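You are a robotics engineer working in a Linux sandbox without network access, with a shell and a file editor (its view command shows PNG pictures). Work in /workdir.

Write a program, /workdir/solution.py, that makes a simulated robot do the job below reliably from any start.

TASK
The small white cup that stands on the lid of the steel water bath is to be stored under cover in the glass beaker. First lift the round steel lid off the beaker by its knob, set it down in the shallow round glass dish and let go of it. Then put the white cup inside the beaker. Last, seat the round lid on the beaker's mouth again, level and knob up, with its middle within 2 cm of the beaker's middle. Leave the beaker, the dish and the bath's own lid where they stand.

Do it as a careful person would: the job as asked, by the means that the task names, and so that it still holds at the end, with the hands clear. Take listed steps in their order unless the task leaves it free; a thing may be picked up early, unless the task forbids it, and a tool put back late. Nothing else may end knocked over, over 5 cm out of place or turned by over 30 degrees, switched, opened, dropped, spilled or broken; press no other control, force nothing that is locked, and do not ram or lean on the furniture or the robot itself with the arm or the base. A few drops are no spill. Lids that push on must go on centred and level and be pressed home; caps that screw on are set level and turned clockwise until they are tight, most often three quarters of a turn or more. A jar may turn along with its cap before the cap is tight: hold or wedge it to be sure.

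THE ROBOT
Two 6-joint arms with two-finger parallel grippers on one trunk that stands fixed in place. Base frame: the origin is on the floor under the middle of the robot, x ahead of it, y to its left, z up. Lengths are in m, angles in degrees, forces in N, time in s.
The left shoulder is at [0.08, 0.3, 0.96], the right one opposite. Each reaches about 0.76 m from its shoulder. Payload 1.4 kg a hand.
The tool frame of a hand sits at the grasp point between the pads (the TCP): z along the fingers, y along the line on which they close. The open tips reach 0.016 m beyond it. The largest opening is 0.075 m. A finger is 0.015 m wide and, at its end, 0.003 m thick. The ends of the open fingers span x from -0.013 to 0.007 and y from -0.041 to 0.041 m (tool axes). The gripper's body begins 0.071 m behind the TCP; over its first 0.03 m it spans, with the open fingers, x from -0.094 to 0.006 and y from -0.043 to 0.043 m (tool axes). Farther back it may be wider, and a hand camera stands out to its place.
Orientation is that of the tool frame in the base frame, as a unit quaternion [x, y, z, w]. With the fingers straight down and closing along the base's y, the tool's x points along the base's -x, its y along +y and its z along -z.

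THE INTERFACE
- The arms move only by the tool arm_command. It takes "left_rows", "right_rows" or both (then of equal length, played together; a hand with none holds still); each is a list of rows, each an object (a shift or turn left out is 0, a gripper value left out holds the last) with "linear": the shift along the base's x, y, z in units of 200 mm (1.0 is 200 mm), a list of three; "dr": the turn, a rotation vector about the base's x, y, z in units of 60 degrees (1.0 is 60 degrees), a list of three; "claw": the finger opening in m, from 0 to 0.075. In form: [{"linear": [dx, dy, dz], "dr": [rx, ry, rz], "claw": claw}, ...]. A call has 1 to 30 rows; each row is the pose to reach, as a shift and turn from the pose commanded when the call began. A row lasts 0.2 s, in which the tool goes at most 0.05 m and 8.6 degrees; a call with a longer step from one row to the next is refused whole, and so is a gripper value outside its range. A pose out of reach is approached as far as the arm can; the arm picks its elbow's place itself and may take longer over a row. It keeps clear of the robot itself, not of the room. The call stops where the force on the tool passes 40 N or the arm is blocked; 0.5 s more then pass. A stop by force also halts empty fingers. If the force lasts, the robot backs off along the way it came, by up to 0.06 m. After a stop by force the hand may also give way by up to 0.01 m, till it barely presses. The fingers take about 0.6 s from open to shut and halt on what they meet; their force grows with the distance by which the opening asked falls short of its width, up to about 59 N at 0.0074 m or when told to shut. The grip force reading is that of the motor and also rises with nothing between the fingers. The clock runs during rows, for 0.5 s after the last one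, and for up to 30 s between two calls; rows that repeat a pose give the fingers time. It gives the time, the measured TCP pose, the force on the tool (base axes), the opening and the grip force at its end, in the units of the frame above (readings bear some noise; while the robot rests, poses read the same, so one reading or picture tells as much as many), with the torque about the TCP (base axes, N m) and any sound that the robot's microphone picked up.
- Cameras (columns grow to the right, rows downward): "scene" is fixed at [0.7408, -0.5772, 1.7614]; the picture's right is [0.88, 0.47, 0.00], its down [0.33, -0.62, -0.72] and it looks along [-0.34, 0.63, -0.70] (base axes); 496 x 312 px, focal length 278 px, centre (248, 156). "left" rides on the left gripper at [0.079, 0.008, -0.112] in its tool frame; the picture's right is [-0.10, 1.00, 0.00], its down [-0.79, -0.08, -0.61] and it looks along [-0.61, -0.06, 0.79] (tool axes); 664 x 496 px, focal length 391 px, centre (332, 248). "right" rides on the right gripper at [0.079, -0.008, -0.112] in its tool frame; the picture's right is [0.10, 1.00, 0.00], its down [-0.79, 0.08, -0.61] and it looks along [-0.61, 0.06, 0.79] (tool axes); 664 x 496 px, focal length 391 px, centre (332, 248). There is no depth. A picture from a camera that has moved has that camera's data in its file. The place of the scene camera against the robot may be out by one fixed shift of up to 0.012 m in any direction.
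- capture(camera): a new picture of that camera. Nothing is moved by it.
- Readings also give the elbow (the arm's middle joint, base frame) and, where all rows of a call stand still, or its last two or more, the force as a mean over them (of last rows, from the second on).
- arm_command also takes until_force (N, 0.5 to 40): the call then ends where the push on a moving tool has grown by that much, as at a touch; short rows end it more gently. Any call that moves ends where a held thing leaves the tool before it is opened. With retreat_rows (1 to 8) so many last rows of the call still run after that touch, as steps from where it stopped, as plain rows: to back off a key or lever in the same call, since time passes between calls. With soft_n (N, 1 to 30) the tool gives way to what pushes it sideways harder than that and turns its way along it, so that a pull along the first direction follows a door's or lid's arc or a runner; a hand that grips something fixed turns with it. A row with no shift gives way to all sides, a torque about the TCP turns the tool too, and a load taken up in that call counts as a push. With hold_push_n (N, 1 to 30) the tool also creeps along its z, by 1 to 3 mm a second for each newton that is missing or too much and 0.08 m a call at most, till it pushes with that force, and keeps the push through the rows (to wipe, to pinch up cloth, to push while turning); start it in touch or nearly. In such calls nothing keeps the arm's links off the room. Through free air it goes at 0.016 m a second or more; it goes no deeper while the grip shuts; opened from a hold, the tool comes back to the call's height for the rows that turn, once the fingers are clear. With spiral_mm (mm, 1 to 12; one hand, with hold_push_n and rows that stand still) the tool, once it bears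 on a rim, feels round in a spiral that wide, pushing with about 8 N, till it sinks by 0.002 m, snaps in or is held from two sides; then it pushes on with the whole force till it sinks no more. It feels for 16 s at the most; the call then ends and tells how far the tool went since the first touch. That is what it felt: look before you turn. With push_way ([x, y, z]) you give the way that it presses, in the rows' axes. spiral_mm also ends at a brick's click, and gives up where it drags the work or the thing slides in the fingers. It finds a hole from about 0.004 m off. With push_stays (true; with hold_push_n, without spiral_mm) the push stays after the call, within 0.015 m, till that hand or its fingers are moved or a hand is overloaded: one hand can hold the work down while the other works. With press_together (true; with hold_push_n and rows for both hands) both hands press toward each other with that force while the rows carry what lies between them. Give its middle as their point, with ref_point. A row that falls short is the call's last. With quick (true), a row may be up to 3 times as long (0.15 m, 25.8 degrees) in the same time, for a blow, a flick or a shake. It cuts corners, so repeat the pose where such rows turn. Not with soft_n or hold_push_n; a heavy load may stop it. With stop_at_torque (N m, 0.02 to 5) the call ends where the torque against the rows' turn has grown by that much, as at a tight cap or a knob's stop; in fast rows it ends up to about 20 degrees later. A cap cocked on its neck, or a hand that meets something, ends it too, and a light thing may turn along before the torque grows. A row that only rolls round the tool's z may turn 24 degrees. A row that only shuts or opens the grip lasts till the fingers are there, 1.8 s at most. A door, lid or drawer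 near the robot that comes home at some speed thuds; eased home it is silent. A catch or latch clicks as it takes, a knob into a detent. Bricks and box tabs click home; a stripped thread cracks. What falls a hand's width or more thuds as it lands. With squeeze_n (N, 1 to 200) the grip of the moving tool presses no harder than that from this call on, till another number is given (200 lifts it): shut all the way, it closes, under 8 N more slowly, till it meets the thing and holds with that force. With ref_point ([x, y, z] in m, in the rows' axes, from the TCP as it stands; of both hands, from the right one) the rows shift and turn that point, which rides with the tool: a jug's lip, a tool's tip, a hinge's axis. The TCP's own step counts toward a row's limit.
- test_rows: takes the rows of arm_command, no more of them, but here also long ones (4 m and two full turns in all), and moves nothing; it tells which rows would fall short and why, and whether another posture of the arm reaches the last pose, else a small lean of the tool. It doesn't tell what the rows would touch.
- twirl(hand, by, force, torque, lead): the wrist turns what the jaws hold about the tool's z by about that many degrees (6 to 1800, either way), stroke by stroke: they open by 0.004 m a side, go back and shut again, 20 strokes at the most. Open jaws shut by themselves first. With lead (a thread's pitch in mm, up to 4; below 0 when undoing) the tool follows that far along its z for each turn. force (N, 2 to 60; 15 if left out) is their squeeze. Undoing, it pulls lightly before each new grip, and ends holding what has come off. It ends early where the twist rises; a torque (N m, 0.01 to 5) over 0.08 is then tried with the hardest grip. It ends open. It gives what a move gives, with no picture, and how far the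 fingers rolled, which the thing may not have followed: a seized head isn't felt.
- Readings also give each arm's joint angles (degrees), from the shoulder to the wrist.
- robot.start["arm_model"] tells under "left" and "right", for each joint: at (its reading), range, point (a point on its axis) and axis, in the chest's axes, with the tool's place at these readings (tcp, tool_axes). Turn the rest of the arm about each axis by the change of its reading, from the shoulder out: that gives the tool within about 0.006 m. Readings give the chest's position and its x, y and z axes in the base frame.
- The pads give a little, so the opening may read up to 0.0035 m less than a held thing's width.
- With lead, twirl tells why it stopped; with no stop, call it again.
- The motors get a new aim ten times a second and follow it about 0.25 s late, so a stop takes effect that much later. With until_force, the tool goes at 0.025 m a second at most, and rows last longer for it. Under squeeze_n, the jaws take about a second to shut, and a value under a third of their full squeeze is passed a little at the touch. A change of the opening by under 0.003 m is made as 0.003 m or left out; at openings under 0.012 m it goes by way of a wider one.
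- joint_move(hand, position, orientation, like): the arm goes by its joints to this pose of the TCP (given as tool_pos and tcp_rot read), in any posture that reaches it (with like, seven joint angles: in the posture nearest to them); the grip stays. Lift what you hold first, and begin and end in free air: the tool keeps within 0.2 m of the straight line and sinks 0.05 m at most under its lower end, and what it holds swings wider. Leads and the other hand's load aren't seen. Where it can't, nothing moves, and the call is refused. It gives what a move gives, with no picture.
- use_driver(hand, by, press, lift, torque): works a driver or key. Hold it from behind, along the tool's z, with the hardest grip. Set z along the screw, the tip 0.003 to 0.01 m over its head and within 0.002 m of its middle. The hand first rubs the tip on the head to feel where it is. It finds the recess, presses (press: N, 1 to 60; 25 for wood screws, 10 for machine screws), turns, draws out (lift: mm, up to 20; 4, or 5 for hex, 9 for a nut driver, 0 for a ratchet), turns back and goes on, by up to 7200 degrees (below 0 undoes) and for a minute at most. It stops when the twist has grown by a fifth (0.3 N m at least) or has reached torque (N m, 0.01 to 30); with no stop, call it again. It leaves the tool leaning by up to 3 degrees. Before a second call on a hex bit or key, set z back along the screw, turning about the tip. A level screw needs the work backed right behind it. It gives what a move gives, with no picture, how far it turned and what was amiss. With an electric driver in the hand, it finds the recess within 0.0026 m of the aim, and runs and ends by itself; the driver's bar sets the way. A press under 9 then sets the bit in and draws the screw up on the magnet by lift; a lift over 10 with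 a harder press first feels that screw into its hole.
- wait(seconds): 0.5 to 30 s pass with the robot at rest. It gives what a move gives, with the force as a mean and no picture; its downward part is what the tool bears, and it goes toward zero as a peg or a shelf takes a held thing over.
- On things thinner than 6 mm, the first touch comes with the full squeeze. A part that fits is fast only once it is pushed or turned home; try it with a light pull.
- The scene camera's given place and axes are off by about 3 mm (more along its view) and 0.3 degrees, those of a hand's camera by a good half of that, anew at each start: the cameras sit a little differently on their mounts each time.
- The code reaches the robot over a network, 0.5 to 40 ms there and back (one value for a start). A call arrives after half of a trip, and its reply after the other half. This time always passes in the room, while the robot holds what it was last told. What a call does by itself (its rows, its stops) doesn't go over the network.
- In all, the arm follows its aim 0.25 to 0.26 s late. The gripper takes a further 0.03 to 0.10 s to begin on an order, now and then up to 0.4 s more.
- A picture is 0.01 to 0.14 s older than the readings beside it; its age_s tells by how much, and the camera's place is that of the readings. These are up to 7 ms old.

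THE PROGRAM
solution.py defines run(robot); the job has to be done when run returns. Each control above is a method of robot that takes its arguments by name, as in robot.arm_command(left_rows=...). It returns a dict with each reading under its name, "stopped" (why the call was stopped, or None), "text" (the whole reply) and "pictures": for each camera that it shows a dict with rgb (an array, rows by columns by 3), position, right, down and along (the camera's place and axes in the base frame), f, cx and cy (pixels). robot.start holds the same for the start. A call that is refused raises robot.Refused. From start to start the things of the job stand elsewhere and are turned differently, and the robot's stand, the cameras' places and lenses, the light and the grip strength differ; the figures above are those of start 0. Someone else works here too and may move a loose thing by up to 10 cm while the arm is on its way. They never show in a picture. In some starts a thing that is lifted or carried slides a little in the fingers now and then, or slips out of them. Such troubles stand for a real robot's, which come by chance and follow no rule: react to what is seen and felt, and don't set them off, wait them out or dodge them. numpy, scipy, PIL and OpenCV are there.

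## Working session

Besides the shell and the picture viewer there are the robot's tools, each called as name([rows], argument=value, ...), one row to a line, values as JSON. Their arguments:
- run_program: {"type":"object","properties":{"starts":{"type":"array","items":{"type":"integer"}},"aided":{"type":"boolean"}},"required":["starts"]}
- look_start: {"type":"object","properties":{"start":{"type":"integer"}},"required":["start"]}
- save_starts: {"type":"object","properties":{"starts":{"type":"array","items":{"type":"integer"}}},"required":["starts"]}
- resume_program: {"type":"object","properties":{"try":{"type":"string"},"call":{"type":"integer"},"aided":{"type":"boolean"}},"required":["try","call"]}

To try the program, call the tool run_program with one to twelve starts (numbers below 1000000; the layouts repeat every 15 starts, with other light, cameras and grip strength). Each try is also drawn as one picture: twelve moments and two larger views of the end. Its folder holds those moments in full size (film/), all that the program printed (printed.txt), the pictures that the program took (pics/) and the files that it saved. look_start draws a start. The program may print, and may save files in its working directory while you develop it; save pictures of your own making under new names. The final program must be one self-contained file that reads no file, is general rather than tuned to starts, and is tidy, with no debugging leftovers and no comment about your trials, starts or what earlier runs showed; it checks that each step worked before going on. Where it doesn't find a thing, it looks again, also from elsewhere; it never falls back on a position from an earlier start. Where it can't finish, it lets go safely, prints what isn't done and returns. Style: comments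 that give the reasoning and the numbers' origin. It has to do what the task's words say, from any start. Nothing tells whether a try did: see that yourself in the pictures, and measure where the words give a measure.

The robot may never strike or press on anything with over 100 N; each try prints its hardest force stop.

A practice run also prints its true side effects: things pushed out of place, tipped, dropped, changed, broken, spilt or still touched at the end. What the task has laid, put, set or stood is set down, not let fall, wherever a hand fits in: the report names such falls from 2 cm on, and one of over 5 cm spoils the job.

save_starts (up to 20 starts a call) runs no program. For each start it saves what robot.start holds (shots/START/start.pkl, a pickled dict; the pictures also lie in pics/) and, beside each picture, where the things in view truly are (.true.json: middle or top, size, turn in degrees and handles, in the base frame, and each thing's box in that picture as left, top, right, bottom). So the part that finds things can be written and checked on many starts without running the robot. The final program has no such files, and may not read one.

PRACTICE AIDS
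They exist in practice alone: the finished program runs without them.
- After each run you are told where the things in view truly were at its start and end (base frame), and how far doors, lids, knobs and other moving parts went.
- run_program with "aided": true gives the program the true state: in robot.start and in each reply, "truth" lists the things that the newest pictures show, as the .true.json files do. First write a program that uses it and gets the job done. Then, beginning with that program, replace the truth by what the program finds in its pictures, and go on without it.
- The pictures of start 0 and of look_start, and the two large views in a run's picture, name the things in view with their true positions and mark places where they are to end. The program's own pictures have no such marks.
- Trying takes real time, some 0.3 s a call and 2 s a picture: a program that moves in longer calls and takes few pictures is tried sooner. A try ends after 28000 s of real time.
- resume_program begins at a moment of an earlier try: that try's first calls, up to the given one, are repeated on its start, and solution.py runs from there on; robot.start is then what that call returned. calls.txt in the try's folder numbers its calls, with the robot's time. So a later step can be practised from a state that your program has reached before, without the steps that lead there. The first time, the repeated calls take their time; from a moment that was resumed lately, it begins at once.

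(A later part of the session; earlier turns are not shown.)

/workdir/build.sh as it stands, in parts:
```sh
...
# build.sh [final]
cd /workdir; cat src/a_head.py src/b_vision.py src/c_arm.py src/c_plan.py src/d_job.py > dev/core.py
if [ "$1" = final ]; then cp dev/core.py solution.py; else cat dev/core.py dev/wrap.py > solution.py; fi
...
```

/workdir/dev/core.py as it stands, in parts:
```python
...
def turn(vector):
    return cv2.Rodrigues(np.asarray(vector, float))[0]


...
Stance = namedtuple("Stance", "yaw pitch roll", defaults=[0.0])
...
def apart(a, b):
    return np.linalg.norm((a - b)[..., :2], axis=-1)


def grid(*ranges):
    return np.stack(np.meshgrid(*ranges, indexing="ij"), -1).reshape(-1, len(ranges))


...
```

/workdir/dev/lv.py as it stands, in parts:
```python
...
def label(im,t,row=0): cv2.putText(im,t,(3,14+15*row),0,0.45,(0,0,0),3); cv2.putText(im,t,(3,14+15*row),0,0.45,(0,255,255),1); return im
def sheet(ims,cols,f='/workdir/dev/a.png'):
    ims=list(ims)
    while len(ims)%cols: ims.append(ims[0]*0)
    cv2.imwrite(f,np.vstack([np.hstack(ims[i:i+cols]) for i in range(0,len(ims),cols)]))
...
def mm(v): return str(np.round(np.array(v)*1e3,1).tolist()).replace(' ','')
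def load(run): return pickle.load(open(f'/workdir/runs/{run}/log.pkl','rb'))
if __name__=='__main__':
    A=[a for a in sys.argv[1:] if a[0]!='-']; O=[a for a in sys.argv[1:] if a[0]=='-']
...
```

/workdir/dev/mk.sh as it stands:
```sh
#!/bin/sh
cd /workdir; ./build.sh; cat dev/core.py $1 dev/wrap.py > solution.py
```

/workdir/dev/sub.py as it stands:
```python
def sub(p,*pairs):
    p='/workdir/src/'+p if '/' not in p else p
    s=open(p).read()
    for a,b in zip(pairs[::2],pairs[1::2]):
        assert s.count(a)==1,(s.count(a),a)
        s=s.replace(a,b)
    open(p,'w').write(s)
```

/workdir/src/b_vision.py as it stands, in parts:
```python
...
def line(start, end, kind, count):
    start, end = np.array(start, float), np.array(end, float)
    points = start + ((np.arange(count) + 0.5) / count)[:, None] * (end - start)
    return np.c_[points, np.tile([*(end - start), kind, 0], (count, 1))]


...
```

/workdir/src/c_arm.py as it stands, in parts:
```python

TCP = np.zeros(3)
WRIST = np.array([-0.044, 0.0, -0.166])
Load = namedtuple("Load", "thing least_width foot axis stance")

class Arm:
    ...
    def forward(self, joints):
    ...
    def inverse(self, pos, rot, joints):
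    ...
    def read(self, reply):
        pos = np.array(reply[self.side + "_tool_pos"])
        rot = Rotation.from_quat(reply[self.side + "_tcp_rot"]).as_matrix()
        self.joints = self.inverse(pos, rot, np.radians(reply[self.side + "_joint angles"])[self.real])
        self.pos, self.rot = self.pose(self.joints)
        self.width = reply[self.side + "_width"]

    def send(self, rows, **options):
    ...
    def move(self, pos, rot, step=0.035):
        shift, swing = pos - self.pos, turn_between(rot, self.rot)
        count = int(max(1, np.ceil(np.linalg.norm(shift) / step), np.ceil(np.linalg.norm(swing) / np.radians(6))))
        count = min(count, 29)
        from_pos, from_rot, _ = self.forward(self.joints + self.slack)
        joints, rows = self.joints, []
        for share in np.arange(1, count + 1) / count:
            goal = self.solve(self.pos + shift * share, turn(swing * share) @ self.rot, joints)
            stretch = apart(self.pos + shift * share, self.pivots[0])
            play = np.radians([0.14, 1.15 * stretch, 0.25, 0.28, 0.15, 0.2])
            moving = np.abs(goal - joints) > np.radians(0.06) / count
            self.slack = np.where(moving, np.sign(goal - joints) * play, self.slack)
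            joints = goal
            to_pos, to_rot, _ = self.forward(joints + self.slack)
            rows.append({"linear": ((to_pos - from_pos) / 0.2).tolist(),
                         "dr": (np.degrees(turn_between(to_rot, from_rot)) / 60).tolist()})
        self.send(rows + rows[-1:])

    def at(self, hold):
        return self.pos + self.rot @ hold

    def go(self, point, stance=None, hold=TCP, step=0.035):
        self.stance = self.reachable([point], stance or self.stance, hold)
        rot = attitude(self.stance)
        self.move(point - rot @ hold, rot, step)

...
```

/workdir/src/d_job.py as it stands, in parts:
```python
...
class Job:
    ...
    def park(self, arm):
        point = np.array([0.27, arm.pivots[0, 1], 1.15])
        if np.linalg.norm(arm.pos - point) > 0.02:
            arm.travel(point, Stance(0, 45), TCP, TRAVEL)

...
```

```bash
cd /workdir && python dev/lv.py 020_start2 30 62 -m | cut -c1-150; python dev/clear.py 020_start2 8; python - <<'E'
import sys; sys.argv=sys.argv[:1]
exec(open('/workdir/dev/lv.py').read().split("if __name__")[0])
for r in (1,2,3):
    L=load('020_start%d'%r); mv=[e for e in L if e[0]=='move'][-1]
    print(mm(mv[4]),'->',mm(mv[2]),np.degrees(mv[6]),Rotation.from_matrix(mv[3]).as_euler('ZYZ',degrees=True),Rotation.from_matrix(mv[5]).as_euler('ZYZ',degrees=True))
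E
```

```text
34s #21 l to [499.2,282.8,1258.5] err [1.3,0.7,-1.3] p61 w74.9 find_cup_on_bath
34s #22 handle 0.17 chg [-1.8,-1.6,0.0] err [-1.2,1.2,0.5] true cup [0.0,0.0,0.0] 0
34s #22 search CUP_FRO 0.39 err [0.6,0.1,0.6]
37s #23 l to [535.4,372.1,1267.7] err [-0.5,-0.2,-1.3] p74 w74.9 aim_at_cup
37s #24 handle 0.22 chg [2.4,2.3,-0.3] err [1.2,3.5,0.2] true cup [0.0,0.0,0.0] 0
37s #24 track CUP_FRO 0.34 err [2.3,1.7,0.2] chg [-0.7,-0.7,0.0]
37s #24 plan [1,-2,0] [-24, 82, 4] 0.037 start [6,-3,11] way [-46,20,80] stroke None room 10
39s #25 left claw 0.037 -> 0.0371 0.1
41s #26 l to [567.8,360.0,1286.4] err [-4.2,-2.5,11.2] p82 w37.1 reach_for_cup
42s #27 l to [567.8,360.0,1286.4] err [7.5,2.8,-12.2] p82 w37.1 reach_for_cup
42s #27 TROUBLE something is in the left hand's way settle<reach_for_cup<attempt
44s #28 l to [497.8,360.0,1286.4] err [-1.5,-2.4,6.6] p82 w37.1 run
46s #29 l to [499.9,283.5,1258.2] err [-0.5,-0.7,-3.2] p61 w37.1 find_cup_on_bath
46s #30 handle 0.20 chg [-1.5,-1.8,-0.1] err [-0.3,1.7,0.1] true cup [0.0,0.0,0.0] 0
46s #30 search CUP_FRO 0.39 err [3.1,0.9,0.7]
50s #31 l to [537.8,372.5,1265.9] err [-1.2,1.0,-3.4] p74 w37.1 aim_at_cup
50s #32 handle 0.23 chg [-1.2,4.2,-0.9] err [-1.5,5.9,-0.8] true cup [0.0,0.0,0.0] 0
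50s #32 track CUP_FRO 0.32 err [1.5,2.1,-0.8] chg [-0.4,-3.0,0.0]
50s #32 plan [3,-4,0] [-27, 86, 4] 0.037 start [6,-3,11] way [-45,23,80] stroke None room 9
52s #33 left claw 0.037 -> 0.0371 0.0
54s #34 l to [567.9,363.4,1284.3] err [-1.7,-0.2,5.9] p86 w37.1 reach_for_cup
54s #35 l to [567.9,363.4,1284.3] err [1.5,0.3,-3.0] p86 w37.1 reach_for_cup
55s #36 l to [567.9,363.4,1284.3] err [0.1,-0.5,-0.8] p86 w37.1 reach_for_cup
57s #37 l to [590.2,352.1,1244.3] err [-0.1,0.7,-0.6] p86 w37.1 reach_for_cup
58s #38 l to [603.6,345.3,1220.3] err [-0.2,-0.0,2.9] p86 w37.1 reach_for_cup
59s #39 l to [603.6,345.3,1220.3] err [0.3,-0.8,-0.6] p86 w37.1 reach_for_cup
60s #40 l to [612.5,340.7,1204.3] err [-0.9,0.3,2.2] p86 w37.1 reach_for_cup
61s #41 l to [612.5,340.7,1204.3] err [0.9,0.1,-6.6] p86 w37.1 reach_for_cup
61s #41 valve 7@11 handle 10@8 bath 5@11 err [0.9,0.1,-6.6] F [-5.2, -1.5, -2.1] settle
62s #42 valve 7@0 handle 10@0 bath 5@0 err [1.1,-0.1,-1.8] F [2.0, 0.6, -1.1] settle
[437.8,107.7,1029.6] -> [418.5,88.9,974.3] [ 45.1  44.3  38.5  70.2 101.9  93.9] [ 30.0 153.0 -70.0] [ 23.1 147.8  72.7]
[464.1,132.3,1056.1] -> [452.7,112.8,1061.7] [ 50.3  44.7  35.7  61.3 115.3  99.7] [ 30.0 137.0 -70.0] [ 13.3 136.7  69.3]
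[418.5,70.2,1053.2] -> [392.7,52.6,976.9] [45.4 42.8 29.8 82.7 99.2 92.5] [ 30.0 162.0 -70.0] [ 21.5 157.3  72.1]
```

```bash
cd /workdir && cat > dev/band.py <<'E'
import sys; A=sys.argv[1:]; sys.argv=sys.argv[:1]
exec(open('/workdir/dev/lv.py').read().split("if __name__")[0])
def series(run,side):
    L=load(run)
    class R: start=L[0][1]
    arm=Arm(R,side); cp,cr,_=arm.forward(arm.joints); cj=arm.joints; out=[(0,cj,arm.joints,0,0)]
    for e in L:
        if e[0]=='call' and side+'_rows' in e[3] and 'linear' in e[3][side+'_rows'][-1]:
            rows=e[3][side+'_rows']; row=rows[-1]; arm.read(e[4])
            cp=cp+np.array(row['linear'])*.2; cr=turn(np.radians(np.array(row['dr'])*60))@cr
            if e[4]['stopped'] or 'short' in e[4]['text']: break
            cj=arm.inverse(cp,cr,arm.joints); out.append((e[1],cj,arm.joints,len(rows),apart(arm.pos,arm.pivots[0])))
    return out
if __name__=='__main__':
    import matplotlib; matplotlib.use('Agg'); import matplotlib.pyplot as plt
    fig,ax=plt.subplots(4,len(A)//2,figsize=(16,10),squeeze=False)
    for c,(run,side) in enumerate(zip(A[::2],A[1::2])):
        o=series(run,side); C=np.degrees([x[1] for x in o]); M=np.degrees([x[2] for x in o]); dM=np.diff(M,axis=0,prepend=M[:1]); n=[x[0] for x in o]
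        for r,j in enumerate((1,2,3,0)):
            a=ax[r,c]; s=C[:,j]-M[:,j]; a.plot(s,'-',c='.8'); a.scatter(range(len(s)),s,c=np.where(dM[:,j]>.03,'r',np.where(dM[:,j]<-.03,'b','k')),s=np.clip(abs(dM[:,j])*8,8,90)); a.set_title(f'{run} {side} j{j}'); a.grid()
    plt.tight_layout(); plt.savefig('/workdir/dev/a.png',dpi=90)
E
python dev/band.py 020_start2 left 018_start57 left 018_start57 right
```

```text
Traceback (most recent call last):
  File "/workdir/dev/band.py", line 15, in <module>
    import matplotlib; matplotlib.use('Agg'); import matplotlib.pyplot as plt
    ^^^^^^^^^^^^^^^^^
ModuleNotFoundError: No module named 'matplotlib'
```

View /workdir/dev/a.png

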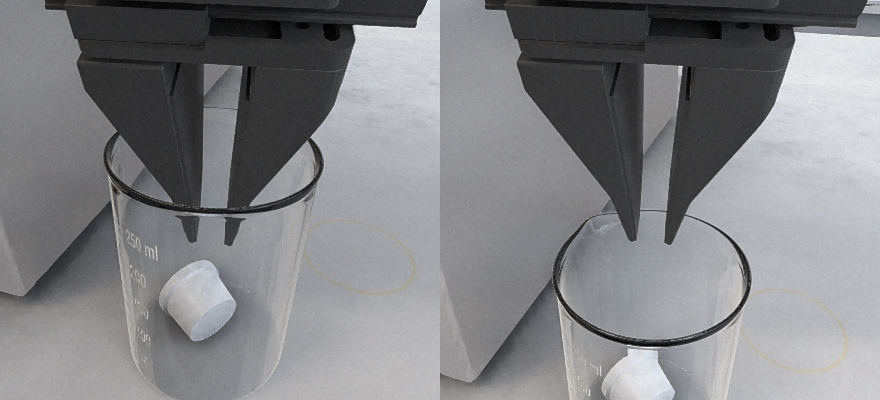

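```bash
cd /workdir && python - <<'E'
s=open('dev/band.py').read(); s=s[:s.index("if __name__=='__main__':\n    import matplotlib")]
s+='''if __name__=='__main__':
    cols=[]
    for run,side in zip(A[::2],A[1::2]):
        o=series(run,side); C=np.degrees([x[1] for x in o]); M=np.degrees([x[2] for x in o]); dM=np.diff(M,axis=0,prepend=M[:1]); col=[]
        for j in (1,2,3,4):
            W=40+7*len(o); im=np.full((240,W,3),255,np.uint8); s=C[:,j]-M[:,j]; mid=np.median(s); Y=lambda v:int(120-(v-mid)*100)
            for g in np.arange(-3,3,.5): cv2.line(im,(0,Y(g)),(W,Y(g)),(220,220,220)); cv2.putText(im,'%.1f'%g,(0,Y(g)),0,.35,(0,0,0))
            P=[(30+7*i,Y(v)) for i,v in enumerate(s)]; cv2.polylines(im,[np.array(P)],False,(200,200,200))
            for p,d in zip(P,dM[:,j]): cv2.circle(im,p,2 if abs(d)<1.5 else 4,(0,0,255) if d>.03 else (255,0,0) if d<-.03 else (0,0,0),-1)
            cv2.putText(im,f'{run[4:]} {side} j{j}',(40,12),0,.45,(0,100,0)); im[-1]=0; im[:,-1]=0; col.append(im)
        cols.append(np.vstack(col))
    cv2.imwrite('/workdir/dev/a.png',np.hstack(cols))
'''
open('dev/band.py','w').write(s)
E
python dev/band.py 020_start2 left 018_start57 left 018_start57 right
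```

```text
(no output)
```

View /workdir/dev/a.png

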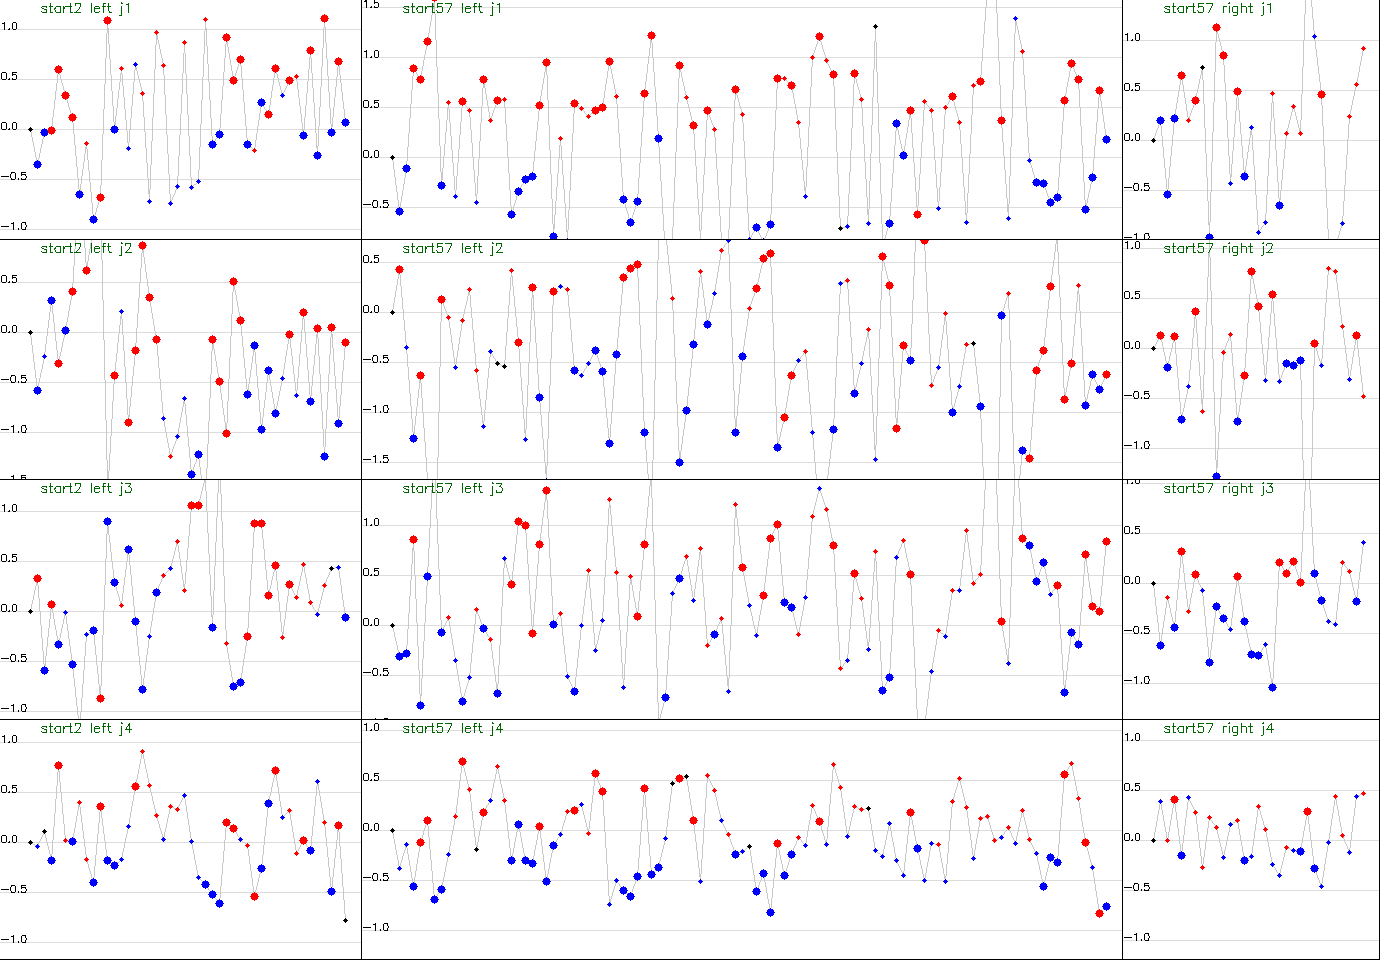

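```bash
cd /workdir && python - <<'E'
import sys; sys.argv=sys.argv[:1]
exec(open('/workdir/dev/band.py').read().split("if __name__=='__main__':\n    cols")[0])
np.set_printoptions(precision=2)
o=series('020_start2','left'); L=load('020_start2')
class R: start=L[0][1]
arm=Arm(R,'left')
for n,c,m,k,_ in o:
    if 20<n<44:
        rep=[e for e in L if e[0]=='call' and e[1]==n][0][4]
        print(n,k,'meas',np.degrees(m),'s',np.degrees(c-m)[1:4],'cart',mm(arm.forward(c)[0]-arm.forward(m)[0]),'read',rep['left_joint angles'][1:5:2],rep['left_joint angles'][4],'Fz',rep['left_wrist_force'][2])
E
```

```text
21 5 meas [ 1.91 22.18 26.43 73.32 90.02  1.65] s [ 0.35  0.02 -0.00] cart [1.6,-3.8,-2.6] read [22.0, 26.8] 73.1 Fz 4.5
23 6 meas [-21.15  26.24  30.17  58.90  45.09 -19.05] s [ 0.12  0.40 -0.53] cart [2.3,-0.2,-1.8] read [26.3, 30.2] 58.9 Fz 0.5
26 6 meas [-18.76  24.69  36.06  41.35  45.84 -10.99] s [-0.64  2.10 -1.26] cart [1.9,-1.4,-4.3] read [24.5, 36.4] 41.1 Fz 2.8
27 3 meas [-18.90  25.89  38.69  40.03  45.92 -10.77] s [-0.14  0.61 -0.23] cart [0.0,-0.4,-2.0] read [25.7, 39.1] 39.7 Fz 2.9
28 7 meas [-22.62   6.20  61.69  35.52  41.98 -11.89] s [-0.89  1.05 -0.19] cart [-4.0,0.0,0.2] read [6.2, 61.6] 35.6 Fz 3.9
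29 7 meas [ 1.70 20.88 29.14 72.14 89.16  1.52] s [-0.68  1.83 -0.87] cart [0.3,-0.1,-2.8] read [20.9, 29.0] 72.2 Fz -5.9
31 7 meas [-20.91  24.04  35.16  55.99  45.62 -22.45] s [ 1.09 -1.87  0.91] cart [1.7,1.3,0.1] read [23.9, 35.4] 55.8 Fz -9.1
34 5 meas [-20.75  20.58  49.13  27.87  40.50  -7.93] s [ 0.01 -0.43  0.29] cart [-0.9,-3.0,2.0] read [20.5, 49.2] 27.8 Fz 4.6
35 2 meas [-20.69  21.51  48.71  29.05  40.46  -7.94] s [0.61 0.21 0.07] cart [3.2,-1.3,-6.7] read [21.4, 49.0] 28.9 Fz 2.2
36 2 meas [-20.72  20.52  50.52  27.14  40.19  -7.81] s [-0.18 -0.91  0.62] cart [-2.2,-2.8,5.7] read [20.5, 50.5] 27.2 Fz 7.7
37 6 meas [-18.24  19.86  61.14  17.64  42.95  -7.66] s [ 0.65 -0.19 -0.10] cart [3.9,-0.8,-4.3] read [19.9, 61.1] 17.8 Fz 0.9
38 4 meas [-16.80  20.48  65.64  11.98  44.13  -7.45] s [ 0.36  0.87 -0.77] cart [3.8,-0.9,-7.5] read [20.4, 65.7] 12.0 Fz 0.4
39 2 meas [-16.57  20.03  67.15  10.80  44.82  -6.99] s [-0.71  0.34 -0.25] cart [-1.8,-1.7,4.5] read [20.0, 67.2] 10.7 Fz 1.6
40 3 meas [-15.78  20.53  69.81   7.28  45.69  -7.28] s [ 0.98 -0.07  0.19] cart [4.2,-0.2,-9.1] read [20.5, 69.8] 7.3 Fz 2.5
41 2 meas [-15.80  21.29  69.68   8.11  45.33  -7.32] s [ 0.64 -0.86  0.37] cart [2.3,-1.5,-0.7] read [21.3, 69.7] 8.1 Fz -2.1
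42 2 meas [-15.79  21.10  69.71   7.12  45.37  -6.97] s [-0.73 -1.24  0.43] cart [-2.7,-1.9,14.7] read [21.0, 69.8] 7.1 Fz -1.1
43 2 meas [-15.75  20.79  69.18   8.02  45.41  -7.50] s [-0.56 -1.05  0.70] cart [-2.5,-1.3,10.7] read [20.8, 69.2] 8.1 Fz -2.0
```

```bash
cd /workdir && python - <<'E'
exec(open('dev/sub.py').read())
sub('c_arm.py','''        self.send(rows + rows[-1:])
''','''        self.send(rows + rows[-1:])
        self.slack = self.slack + POLICY[0] * (joints - self.joints)
        if POLICY[1]:
            self.slack = np.clip(self.slack, -play, play)
''','TCP = np.zeros(3)\n','TCP = np.zeros(3)\nPOLICY = [0, 0, 0]\n',
'''        for share in np.arange(1, count + 1) / count:
''','''        shares = np.arange(1, count + 1) / count
        if POLICY[2]:
            shares = np.r_[shares[:-1], 1 - 0.25 / count, 1]
        for share in shares:
''','count = min(count, 29)','count = min(count, 28)')
E
cat > dev/x7.py <<'E'
def run(robot):
    job=Job(robot)
    for arm in (job.right,job.left): arm.go(np.array([min(arm.pos[0], 0.285), arm.pos[1], 1.03]))
    job.park(job.left); job.left.go(np.array([.33,.26,1.32]),Stance(0,70))
    for arm,base,st in ((job.left,np.array([.57,.2,1.29]),Stance(-20,84,4)),(job.right,np.array([.46,-.28,1.07]),Stance(5,32))):
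        for P in ((0,0,0),(1,1,0),(.5,0,0),(.6,1,0),(0,0,1),(.6,1,1)):
            POLICY[:]=P; rng=np.random.default_rng(0); E=[]; n=0
            for k in range(5):
                far=base+rng.uniform(-.02,.02,3)+[-.04,0,.02]; arm.go(far,st._replace(pitch=st.pitch-8*(arm is job.left)))
                p=base+rng.uniform(-.012,.012,3)
                for q in (p+[0,0,.02],p+[.01,0,0],p+rng.uniform(-.004,.004,3)+[.01,0,0]):
                    e=[]
                    for i in range(4):
                        if not e or e[-1]>.0015: arm.go(q,st,step=.01); n+=1
                        e.append(np.linalg.norm(arm.pos-q))
                    E.append(e)
            E=np.array(E)*1e3; print(arm.side,P,'rms',np.sqrt(np.mean(E**2,0)).round(1),'max',E.max(0).round(1),n)
E
dev/mk.sh dev/x7.py
```

```text
(no output)
```

run_program(starts=[2,12], aided=true)

```text
start 2: the program ran to its end; ended at 548 s after 459 calls; force stops 0; side effects: none; picture: runs/021_start2/film.png
truly, at the start (base frame, m): plug middle [0.514, -0.16, 1.008], turned -122.0 degrees; petri dish middle [0.534, -0.368, 0.907], turned 72.0 degrees; small white cup middle [0.619, 0.335, 1.198], turned -90.0 degrees; lab beaker middle [0.515, -0.158, 0.947], turned -122.0 degrees; air pump middle [0.483, 0.504, 0.949], turned -15.0 degrees; air pump knob middle [0.468, 0.503, 1.004], turned to 0.0 degrees (shut 0.0, open 270.0); outer rig lead middle [0.384, 0.697, 0.781]
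truly, at the end (base frame, m): plug middle [0.514, -0.16, 1.008], turned -122.0 degrees; petri dish middle [0.534, -0.368, 0.907], turned 72.0 degrees; lab beaker middle [0.515, -0.158, 0.947], turned -122.0 degrees; steel bath lid middle [0.615, 0.16, 1.207], turned -90.0 degrees; warming bath return hose middle [0.723, 0.03, 1.283]; beige supply hose middle [0.75, 0.487, 1.125]; air pump knob middle [0.468, 0.503, 1.004], turned to 0.0 degrees (shut 0.0, open 270.0)
truly, parts that move: air pump knob turns from 0 (shut) to 270 (open) degrees: 0 at the start, 0 to 0 on the way, 0 at the end; rotameter valve turns from 0 (shut) to 270 (open) degrees: 0 at the start, 0 to 0 on the way, 0 at the end
left (0, 0, 0) rms [2.8 2.1 2.4 2.1] max [4.9 5.  6.7 4.6] 38
left (1, 1, 0) rms [2.4 1.9 1.1 1.1] max [3.5 5.3 2.7 2.3] 33
left (0.5, 0, 0) rms [2.  2.1 1.2 1.4] max [3.3 5.1 2.7 3.5] 28
left (0.6, 1, 0) rms [2.5 1.7 1.3 1. ] max [6.8 3.9 3.6 1.3] 25
left (0, 0, 1) rms [2.5 2.4 1.9 1.9] max [3.6 4.2 4.8 5.5] 46
left (0.6, 1, 1) rms [3.5 2.1 2.4 1.6] max [9.4 4.9 4.8 3.9] 42
right (0, 0, 0) rms [1.8 1.4 1.2 1.1] max [3.2 2.3 2.4 1.5] 30
right (1, 1, 0) rms [2.6 1.7 1.3 1.1] max [4.5 4.1 3.7 1.9] 34
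right (0.5, 0, 0) rms [1.9 1.4 1.  1. ] max [2.8 2.2 1.5 1.5] 30
right (0.6, 1, 0) rms [2.4 1.2 1.3 1.1] max [4.2 2.  2.9 1.4] 29
right (0, 0, 1) rms [2.6 1.7 1.3 1.1] max [4.9 3.7 3.  1.7] 32
right (0.6, 1, 1) rms [2.5 1.7 1.1 1.1] max [4.7 3.6 1.5 1.5] 28

start 12: the program ran to its end; ended at 578 s after 481 calls; force stops 0; side effects: none; picture: runs/021_start12/film.png
truly, at the start (base frame, m): plug middle [0.525, -0.3, 1.008], turned 124.0 degrees; petri dish middle [0.429, -0.439, 0.907], turned 119.0 degrees; lab beaker middle [0.526, -0.301, 0.947], turned 124.0 degrees; air pump knob middle [0.418, 0.453, 1.004], turned to 0.0 degrees (shut 0.0, open 270.0); air pump middle [0.433, 0.454, 0.949], turned -15.0 degrees; steel bath lid middle [0.565, 0.11, 1.207], turned -90.0 degrees; beige supply hose middle [0.7, 0.437, 1.125]; outer rig lead middle [0.334, 0.647, 0.781]; beige pump hose middle [0.611, 0.587, 0.913]
truly, at the end (base frame, m): plug middle [0.525, -0.3, 1.008], turned 124.0 degrees; petri dish middle [0.429, -0.439, 0.907], turned 119.0 degrees; lab beaker middle [0.526, -0.301, 0.947], turned 124.0 degrees; steel bath lid middle [0.565, 0.11, 1.207], turned -90.0 degrees; warming bath return hose middle [0.673, -0.02, 1.283]; beige supply hose middle [0.7, 0.437, 1.125]; air drying tower middle [0.8, 0.467, 1.164], turned -90.0 degrees; drying tower stopper middle [0.8, 0.467, 1.46], turned -90.0 degrees; air pump knob middle [0.418, 0.453, 1.004], turned to 0.0 degrees (shut 0.0, open 270.0); warming bath cord middle [0.892, -0.233, 1.148]; air pump middle [0.433, 0.454, 0.949], turned -15.0 degrees
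truly, parts that move: air pump knob turns from 0 (shut) to 270 (open) degrees: 0 at the start, 0 to 0 on the way, 0 at the end
left (0, 0, 0) rms [3.1 2.1 1.1 1.1] max [7.8 6.5 1.8 1.9] 33
left (1, 1, 0) rms [2.  2.3 2.  1.5] max [4.5 5.5 6.1 3.9] 32
left (0.5, 0, 0) rms [1.7 1.6 1.4 1.3] max [2.9 3.7 3.3 3.4] 30
left (0.6, 1, 0) rms [2.9 2.  1.9 1.9] max [4.8 3.7 4.2 5. ] 33
left (0, 0, 1) rms [3.  2.4 2.4 2.4] max [5.1 5.9 5.9 7.2] 42
left (0.6, 1, 1) rms [3.3 2.7 1.7 1.8] max [8.9 6.3 3.4 4.3] 40
right (0, 0, 0) rms [2.2 1.6 1.2 1. ] max [3.5 3.7 2.2 1.4] 33
right (1, 1, 0) rms [2.6 2.  1.7 1.2] max [3.8 3.2 2.8 2.1] 44
right (0.5, 0, 0) rms [2.  1.5 1.3 1.1] max [3.5 3.8 2.5 2. ] 30
right (0.6, 1, 0) rms [2.4 1.7 1.6 1.2] max [3.4 3.2 3.3 1.9] 34
right (0, 0, 1) rms [2.1 1.8 1.3 1.4] max [3.7 3.7 2.1 3.3] 31
right (0.6, 1, 1) rms [2.4 1.7 1.7 1.3] max [3.8 3.  2.7 2.3] 35
```

```bash
cd /workdir && wc -l src/* && cat src/a_head.py src/c_arm.py
```

```text
   86 src/a_head.py
  238 src/b_vision.py
  221 src/c_arm.py
  168 src/c_plan.py
  416 src/d_job.py
 1129 total
"""Stores the white cup under cover in the glass beaker."""

from collections import namedtuple
from itertools import chain, islice

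import cv2
import numpy as np
from scipy.spatial.distance import cdist
from scipy.spatial.transform import Rotation

UP = np.array([0.0, 0.0, 1.0])

BENCH = 0.900
BATH_TOP = 1.187
BEAKER_RIM = BENCH + 0.095
DISH_RIM = BENCH + 0.014
GLASS_FLOOR = BENCH + 0.003
BEAKER_BORE = 0.0315
CUP_HEIGHT, CUP_RADIUS = 0.021, 0.015
KNOB_HEIGHT = 0.022
HANDLE_RADIUS = 0.004
HANDLE_ROD = np.array([[0, 0, z] for z in (4, 9, 14, 19, 24, 28)] + [[0, -1, 32.5], [0, -3.5, 36.5], [0, -7.5, 39]]
                      + [[0, -y, 40] for y in range(12, 74, 8)]) / 1000
HANDLE_ROD = np.vstack([HANDLE_ROD, HANDLE_ROD[::-1] * [1, -1, 1] - [0, 0.148, 0]])
TIP_HOLD = np.array([0.006, 0.0, 0.0163])
PORCH = np.array([-0.07, 0.0, 0.0])

FINGER = np.array([[6.9, 14.8, -30.0], [6.5, 7.5, -11.7], [6.2, 2.7, 16.3],
                   [5.4, 0.1, 16.3], [-7.6, 0.0, 14.6], [-33.7, 0.9, -18.0]]) / 1000
FINGER_ROOT = np.array([[7.0, 27.0, -54.0], [-56.0, 1.0, -46.0]]) / 1000


class Trouble(Exception):
    """A step did not work out; it may be tried again."""


def turn(vector):
    return cv2.Rodrigues(np.asarray(vector, float))[0]


def turn_between(new, old):
    return Rotation.from_matrix(new @ old.T).as_rotvec()


Stance = namedtuple("Stance", "yaw pitch roll", defaults=[0.0])


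def attitude(stances):
    angles = np.multiply(stances, [1, -1, 1]) + [0, 180, 0]
    return Rotation.from_euler("ZYZ", angles, degrees=True).as_matrix()


def heading(yaw):
    return np.stack([np.cos(np.radians(yaw)), np.sin(np.radians(yaw)), np.zeros(np.shape(yaw))], -1)


def unit(vectors):
    return vectors / np.linalg.norm(vectors, axis=-1, keepdims=True)


def at_height(point, height):
    return np.array([point[0], point[1], height])


def apart(a, b):
    return np.linalg.norm((a - b)[..., :2], axis=-1)


def grid(*ranges):
    return np.stack(np.meshgrid(*ranges, indexing="ij"), -1).reshape(-1, len(ranges))


def climb(rate, start, steps):
    pattern = grid(*[[0.0, -1.0, 1.0]] * len(steps)) @ steps
    scale = 1.0
    for _ in range(60):
        trials = start + scale * pattern
        scores = rate(trials)
        best = np.argmax(scores)
        start = trials[best]
        if best == 0:
            scale /= 2
            if scale < 0.1:
                break
    return start, scores[best]


TCP = np.zeros(3)
POLICY = [0, 0, 0]
WRIST = np.array([-0.044, 0.0, -0.166])
Load = namedtuple("Load", "thing least_width foot axis stance")


class Arm:
    def __init__(self, robot, side):
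        self.robot, self.side = robot, side
        start = robot.start
        model = start["arm_model"][side]
        self.real = [i for i, axis in enumerate(model["axis"]) if np.any(axis)]
        chest = np.array(start["chest position"])
        self.zero = np.radians(model["at"])[self.real]
        self.limits = np.radians(model["range"])[self.real]
        self.pivots = np.array(model["point"])[self.real] + chest
        self.axes = unit(np.array(model["axis"])[self.real])
        self.tool_pos = np.array(model["tcp"]) + chest
        self.tool_rot = Rotation.from_matrix(np.array(model["tool_axes"]).T).as_matrix()
        self.offset, self.anchor, self.slack = np.zeros(6), np.zeros(3), np.zeros(6)
        self.read(start)
        self.home, self.stance, self.load = self.joints, Stance(0, 0), None
        picture = start["pictures"][side]
        self.eye = self.rot.T @ (picture["position"] - self.pos)
        camera = Rotation.from_matrix(np.array([picture[key] for key in ("right", "down", "along")]).T)
        self.eye_axes = self.rot.T @ camera.as_matrix()

    def forward(self, joints):
        rot, shift, pivots, axes = np.eye(3), np.zeros(3), [], []
        for pivot, axis, angle in zip(self.pivots, self.axes, joints - self.zero):
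            pivots.append(rot @ pivot + shift)
            axes.append(rot @ axis)
            rot = rot @ turn(axis * angle)
            shift = pivots[-1] - rot @ pivot
        pos = rot @ self.tool_pos + shift
        return pos, rot @ self.tool_rot, np.hstack([np.cross(axes, pos - pivots), axes]).T

    def inverse(self, pos, rot, joints):
        for _ in range(30):
            at, facing, jacobian = self.forward(joints)
            error = np.r_[pos - at, turn_between(rot, facing)]
            if np.abs(error).max() < 2e-5:
                break
            step = np.linalg.solve(jacobian.T @ jacobian + 1e-5 * np.eye(6), jacobian.T @ error)
            joints = joints + step / max(1.0, np.abs(step).max() / 0.3)
            joints[2] = max(joints[2], np.radians(16))
        return joints

    def pose(self, joints):
        pos, rot, _ = self.forward(joints + self.offset)
        return pos - self.anchor, rot

    def solve(self, pos, rot, joints):
        return self.inverse(pos + self.anchor, rot, joints + self.offset) - self.offset

    def reaches(self, pos, rot, elbow=27):
        joints = self.solve(pos, rot, self.joints)
        margin = np.radians(3)
        return (np.linalg.norm(self.pose(joints)[0] - pos) < 0.001 and joints[2] > np.radians(elbow)
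                and np.all((joints > self.limits[:, 0] + margin) & (joints < self.limits[:, 1] - margin)))

    def within_reach(self, pos, rots):
        wrist = pos + self.anchor + rots @ WRIST - self.pivots[0]
        outward, fingers = unit(wrist * [1, 1, 0]), rots[:, :, 2]
        last_link = unit(outward * np.sum(outward * fingers, 1, keepdims=True) + fingers * UP)
        shoulder = 0.02 * outward + (self.pivots[1] - self.pivots[0]) * UP
        return np.linalg.norm(wrist - 0.074 * last_link - shoulder, axis=1) < 0.512

    def reachable(self, points, stance, hold=TCP):
        for pitch in np.arange(stance.pitch, 91):
            rot = attitude(stance._replace(pitch=pitch))
            if all(self.reaches(point - rot @ hold, rot) for point in points):
                return stance._replace(pitch=pitch)
        raise Trouble("out of the %s arm's reach" % self.side)

    def azimuth(self, point):
        x, y, _ = point - self.pivots[0]
        return np.degrees(np.arctan2(y, x))

    def read(self, reply):
        pos = np.array(reply[self.side + "_tool_pos"])
        rot = Rotation.from_quat(reply[self.side + "_tcp_rot"]).as_matrix()
        self.joints = self.inverse(pos, rot, np.radians(reply[self.side + "_joint angles"])[self.real])
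        self.pos, self.rot = self.pose(self.joints)
        self.width = reply[self.side + "_width"]

    def send(self, rows, **options):
        reply = self.robot.arm_command(**{self.side + "_rows": rows}, **options)
        self.read(reply)
        stopped = reply["stopped"] or ""
        if stopped:
            self.slack = np.zeros(6)
        if self.load and (self.width < self.load.least_width or "left the tool" in stopped):
            self.report_loss()
        if stopped:
            raise Trouble("the %s arm %s" % (self.side, stopped))

    def report_loss(self):
        lost, self.load = self.load.thing, None
        lost.place = None
        raise Trouble("the %s has slipped out of the fingers" % lost.name)

    def move(self, pos, rot, step=0.035):
        shift, swing = pos - self.pos, turn_between(rot, self.rot)
        count = int(max(1, np.ceil(np.linalg.norm(shift) / step), np.ceil(np.linalg.norm(swing) / np.radians(6))))
        count = min(count, 28)
        from_pos, from_rot, _ = self.forward(self.joints + self.slack)
        joints, rows = self.joints, []
        shares = np.arange(1, count + 1) / count
        if POLICY[2]:
            shares = np.r_[shares[:-1], 1 - 0.25 / count, 1]
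        for share in shares:
            goal = self.solve(self.pos + shift * share, turn(swing * share) @ self.rot, joints)
            stretch = apart(self.pos + shift * share, self.pivots[0])
            play = np.radians([0.14, 1.15 * stretch, 0.25, 0.28, 0.15, 0.2])
            moving = np.abs(goal - joints) > np.radians(0.06) / count
            self.slack = np.where(moving, np.sign(goal - joints) * play, self.slack)
            joints = goal
            to_pos, to_rot, _ = self.forward(joints + self.slack)
            rows.append({"linear": ((to_pos - from_pos) / 0.2).tolist(),
                         "dr": (np.degrees(turn_between(to_rot, from_rot)) / 60).tolist()})
        self.send(rows + rows[-1:])
        self.slack = self.slack + POLICY[0] * (joints - self.joints)
        if POLICY[1]:
            self.slack = np.clip(self.slack, -play, play)

    def at(self, hold):
        return self.pos + self.rot @ hold

    def go(self, point, stance=None, hold=TCP, step=0.035):
        self.stance = self.reachable([point], stance or self.stance, hold)
        rot = attitude(self.stance)
        self.move(point - rot @ hold, rot, step)

    def settle(self, point, stance=None, hold=TCP):
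        miss = np.inf
        for _ in range(4):
            self.go(point, stance, hold, step=0.01)
            before, miss = miss, np.linalg.norm(point - self.at(hold))
            if miss < 0.0015:
                break
            if miss > max(0.007, 0.7 * before):
                raise Trouble("something is in the %s hand's way" % self.side)

    def travel(self, point, stance, hold, height):
        here = self.at(hold)
        if apart(point, here) > 0.04:
            if here[2] < height - 0.005:
                self.go(at_height(here, height), None, hold)
            near, far = sorted((here, point), key=lambda end: end[0])
            if np.abs(far - near)[:2].min() > 0.015 and max(near[1], far[1]) > -0.2:
                self.go(np.array([near[0], far[1], max(height, here[2])]), stance, hold)
            if point[2] < height - 0.005:
                self.go(at_height(point, height), stance, hold)
        self.go(point, stance, hold)

    def grip(self, width, **options):
        self.send([{"claw": float(width)}], **options)

    def seize(self, thing, squeeze, narrowest, widest, shut=0.0):
        foot, axis, opening = self.rot.T @ (thing.place - self.pos), self.rot.T @ thing.guise.axis, self.width
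        self.grip(shut, squeeze_n=squeeze)
        if not narrowest < self.width < widest:
            self.grip(opening)
            raise Trouble("the fingers have missed the %s" % thing.name)
        self.load = Load(thing, (self.width + 2 * shut) / 3, foot, axis, self.stance)

    def release(self, width):
        self.load = None
        self.grip(width)

    def carry(self, point, stance=None, step=0.035):
        self.go(point, stance, self.load.foot, step)

    def look_past_load(self, outline, pivot):
        view, load = self.look(), self.load
        foot, axis, score = view.fit_held(outline, self.at(load.foot), self.rot @ load.axis, pivot)
        if score < 0.12:
            self.report_loss()
        if score > 0.25:
            self.load = load = load._replace(foot=self.rot.T @ (foot - self.pos), axis=self.rot.T @ axis)
        view.hide(outline, self.at(load.foot), self.rot @ load.axis)
        return view

    def shoot(self):
        return self.robot.capture(camera=self.side)["pictures"][self.side], self.joints, self.width

    def view(self, shot):
        picture, joints, width = shot
        return View(picture, *self.pose(joints), self.eye, self.eye_axes, width)

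    def look(self):
        return self.view(self.shoot())

    def calibrate(self, shots):
        shift, score = camera_shift([self.view(shot) for shot in shots])
        if score < 0.3:
            raise Trouble("the %s camera does not show its fingers" % self.side)
        self.eye = self.eye + shift
        edges = [(shot[1], *self.view(shot).straight_edges()) for shot in shots]

        def rater(spread):
            def rate(offsets):
                votes = 0.0
                for joints, normals, lengths in edges:
                    _, rot, jacobian = self.forward(joints)
                    turns = [Rotation.from_rotvec(offsets[:, [i]] * jacobian[3:, 3 + i]) for i in range(3)]
                    rots = (turns[0] * turns[1] * turns[2]).as_matrix() @ rot
                    miss = np.abs(rots @ normals.T).min(1)
                    votes += np.exp(-(miss / spread) ** 2 / 2) @ lengths
                return votes
            return rate

        trials = grid(*[np.radians(np.arange(-9.0, 9.5))] * 3)
        best = trials[np.argmax(np.concatenate([rater(0.014)(some) for some in np.array_split(trials, 60)]))]
        best, _ = climb(rater(0.008), best, np.radians(0.5) * np.eye(3))
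        self.offset = np.r_[0, 0, 0, best]
        self.anchor = self.forward(self.home + self.offset)[0] - self.forward(self.home)[0]
        self.pos, self.rot = self.pose(self.joints)
```

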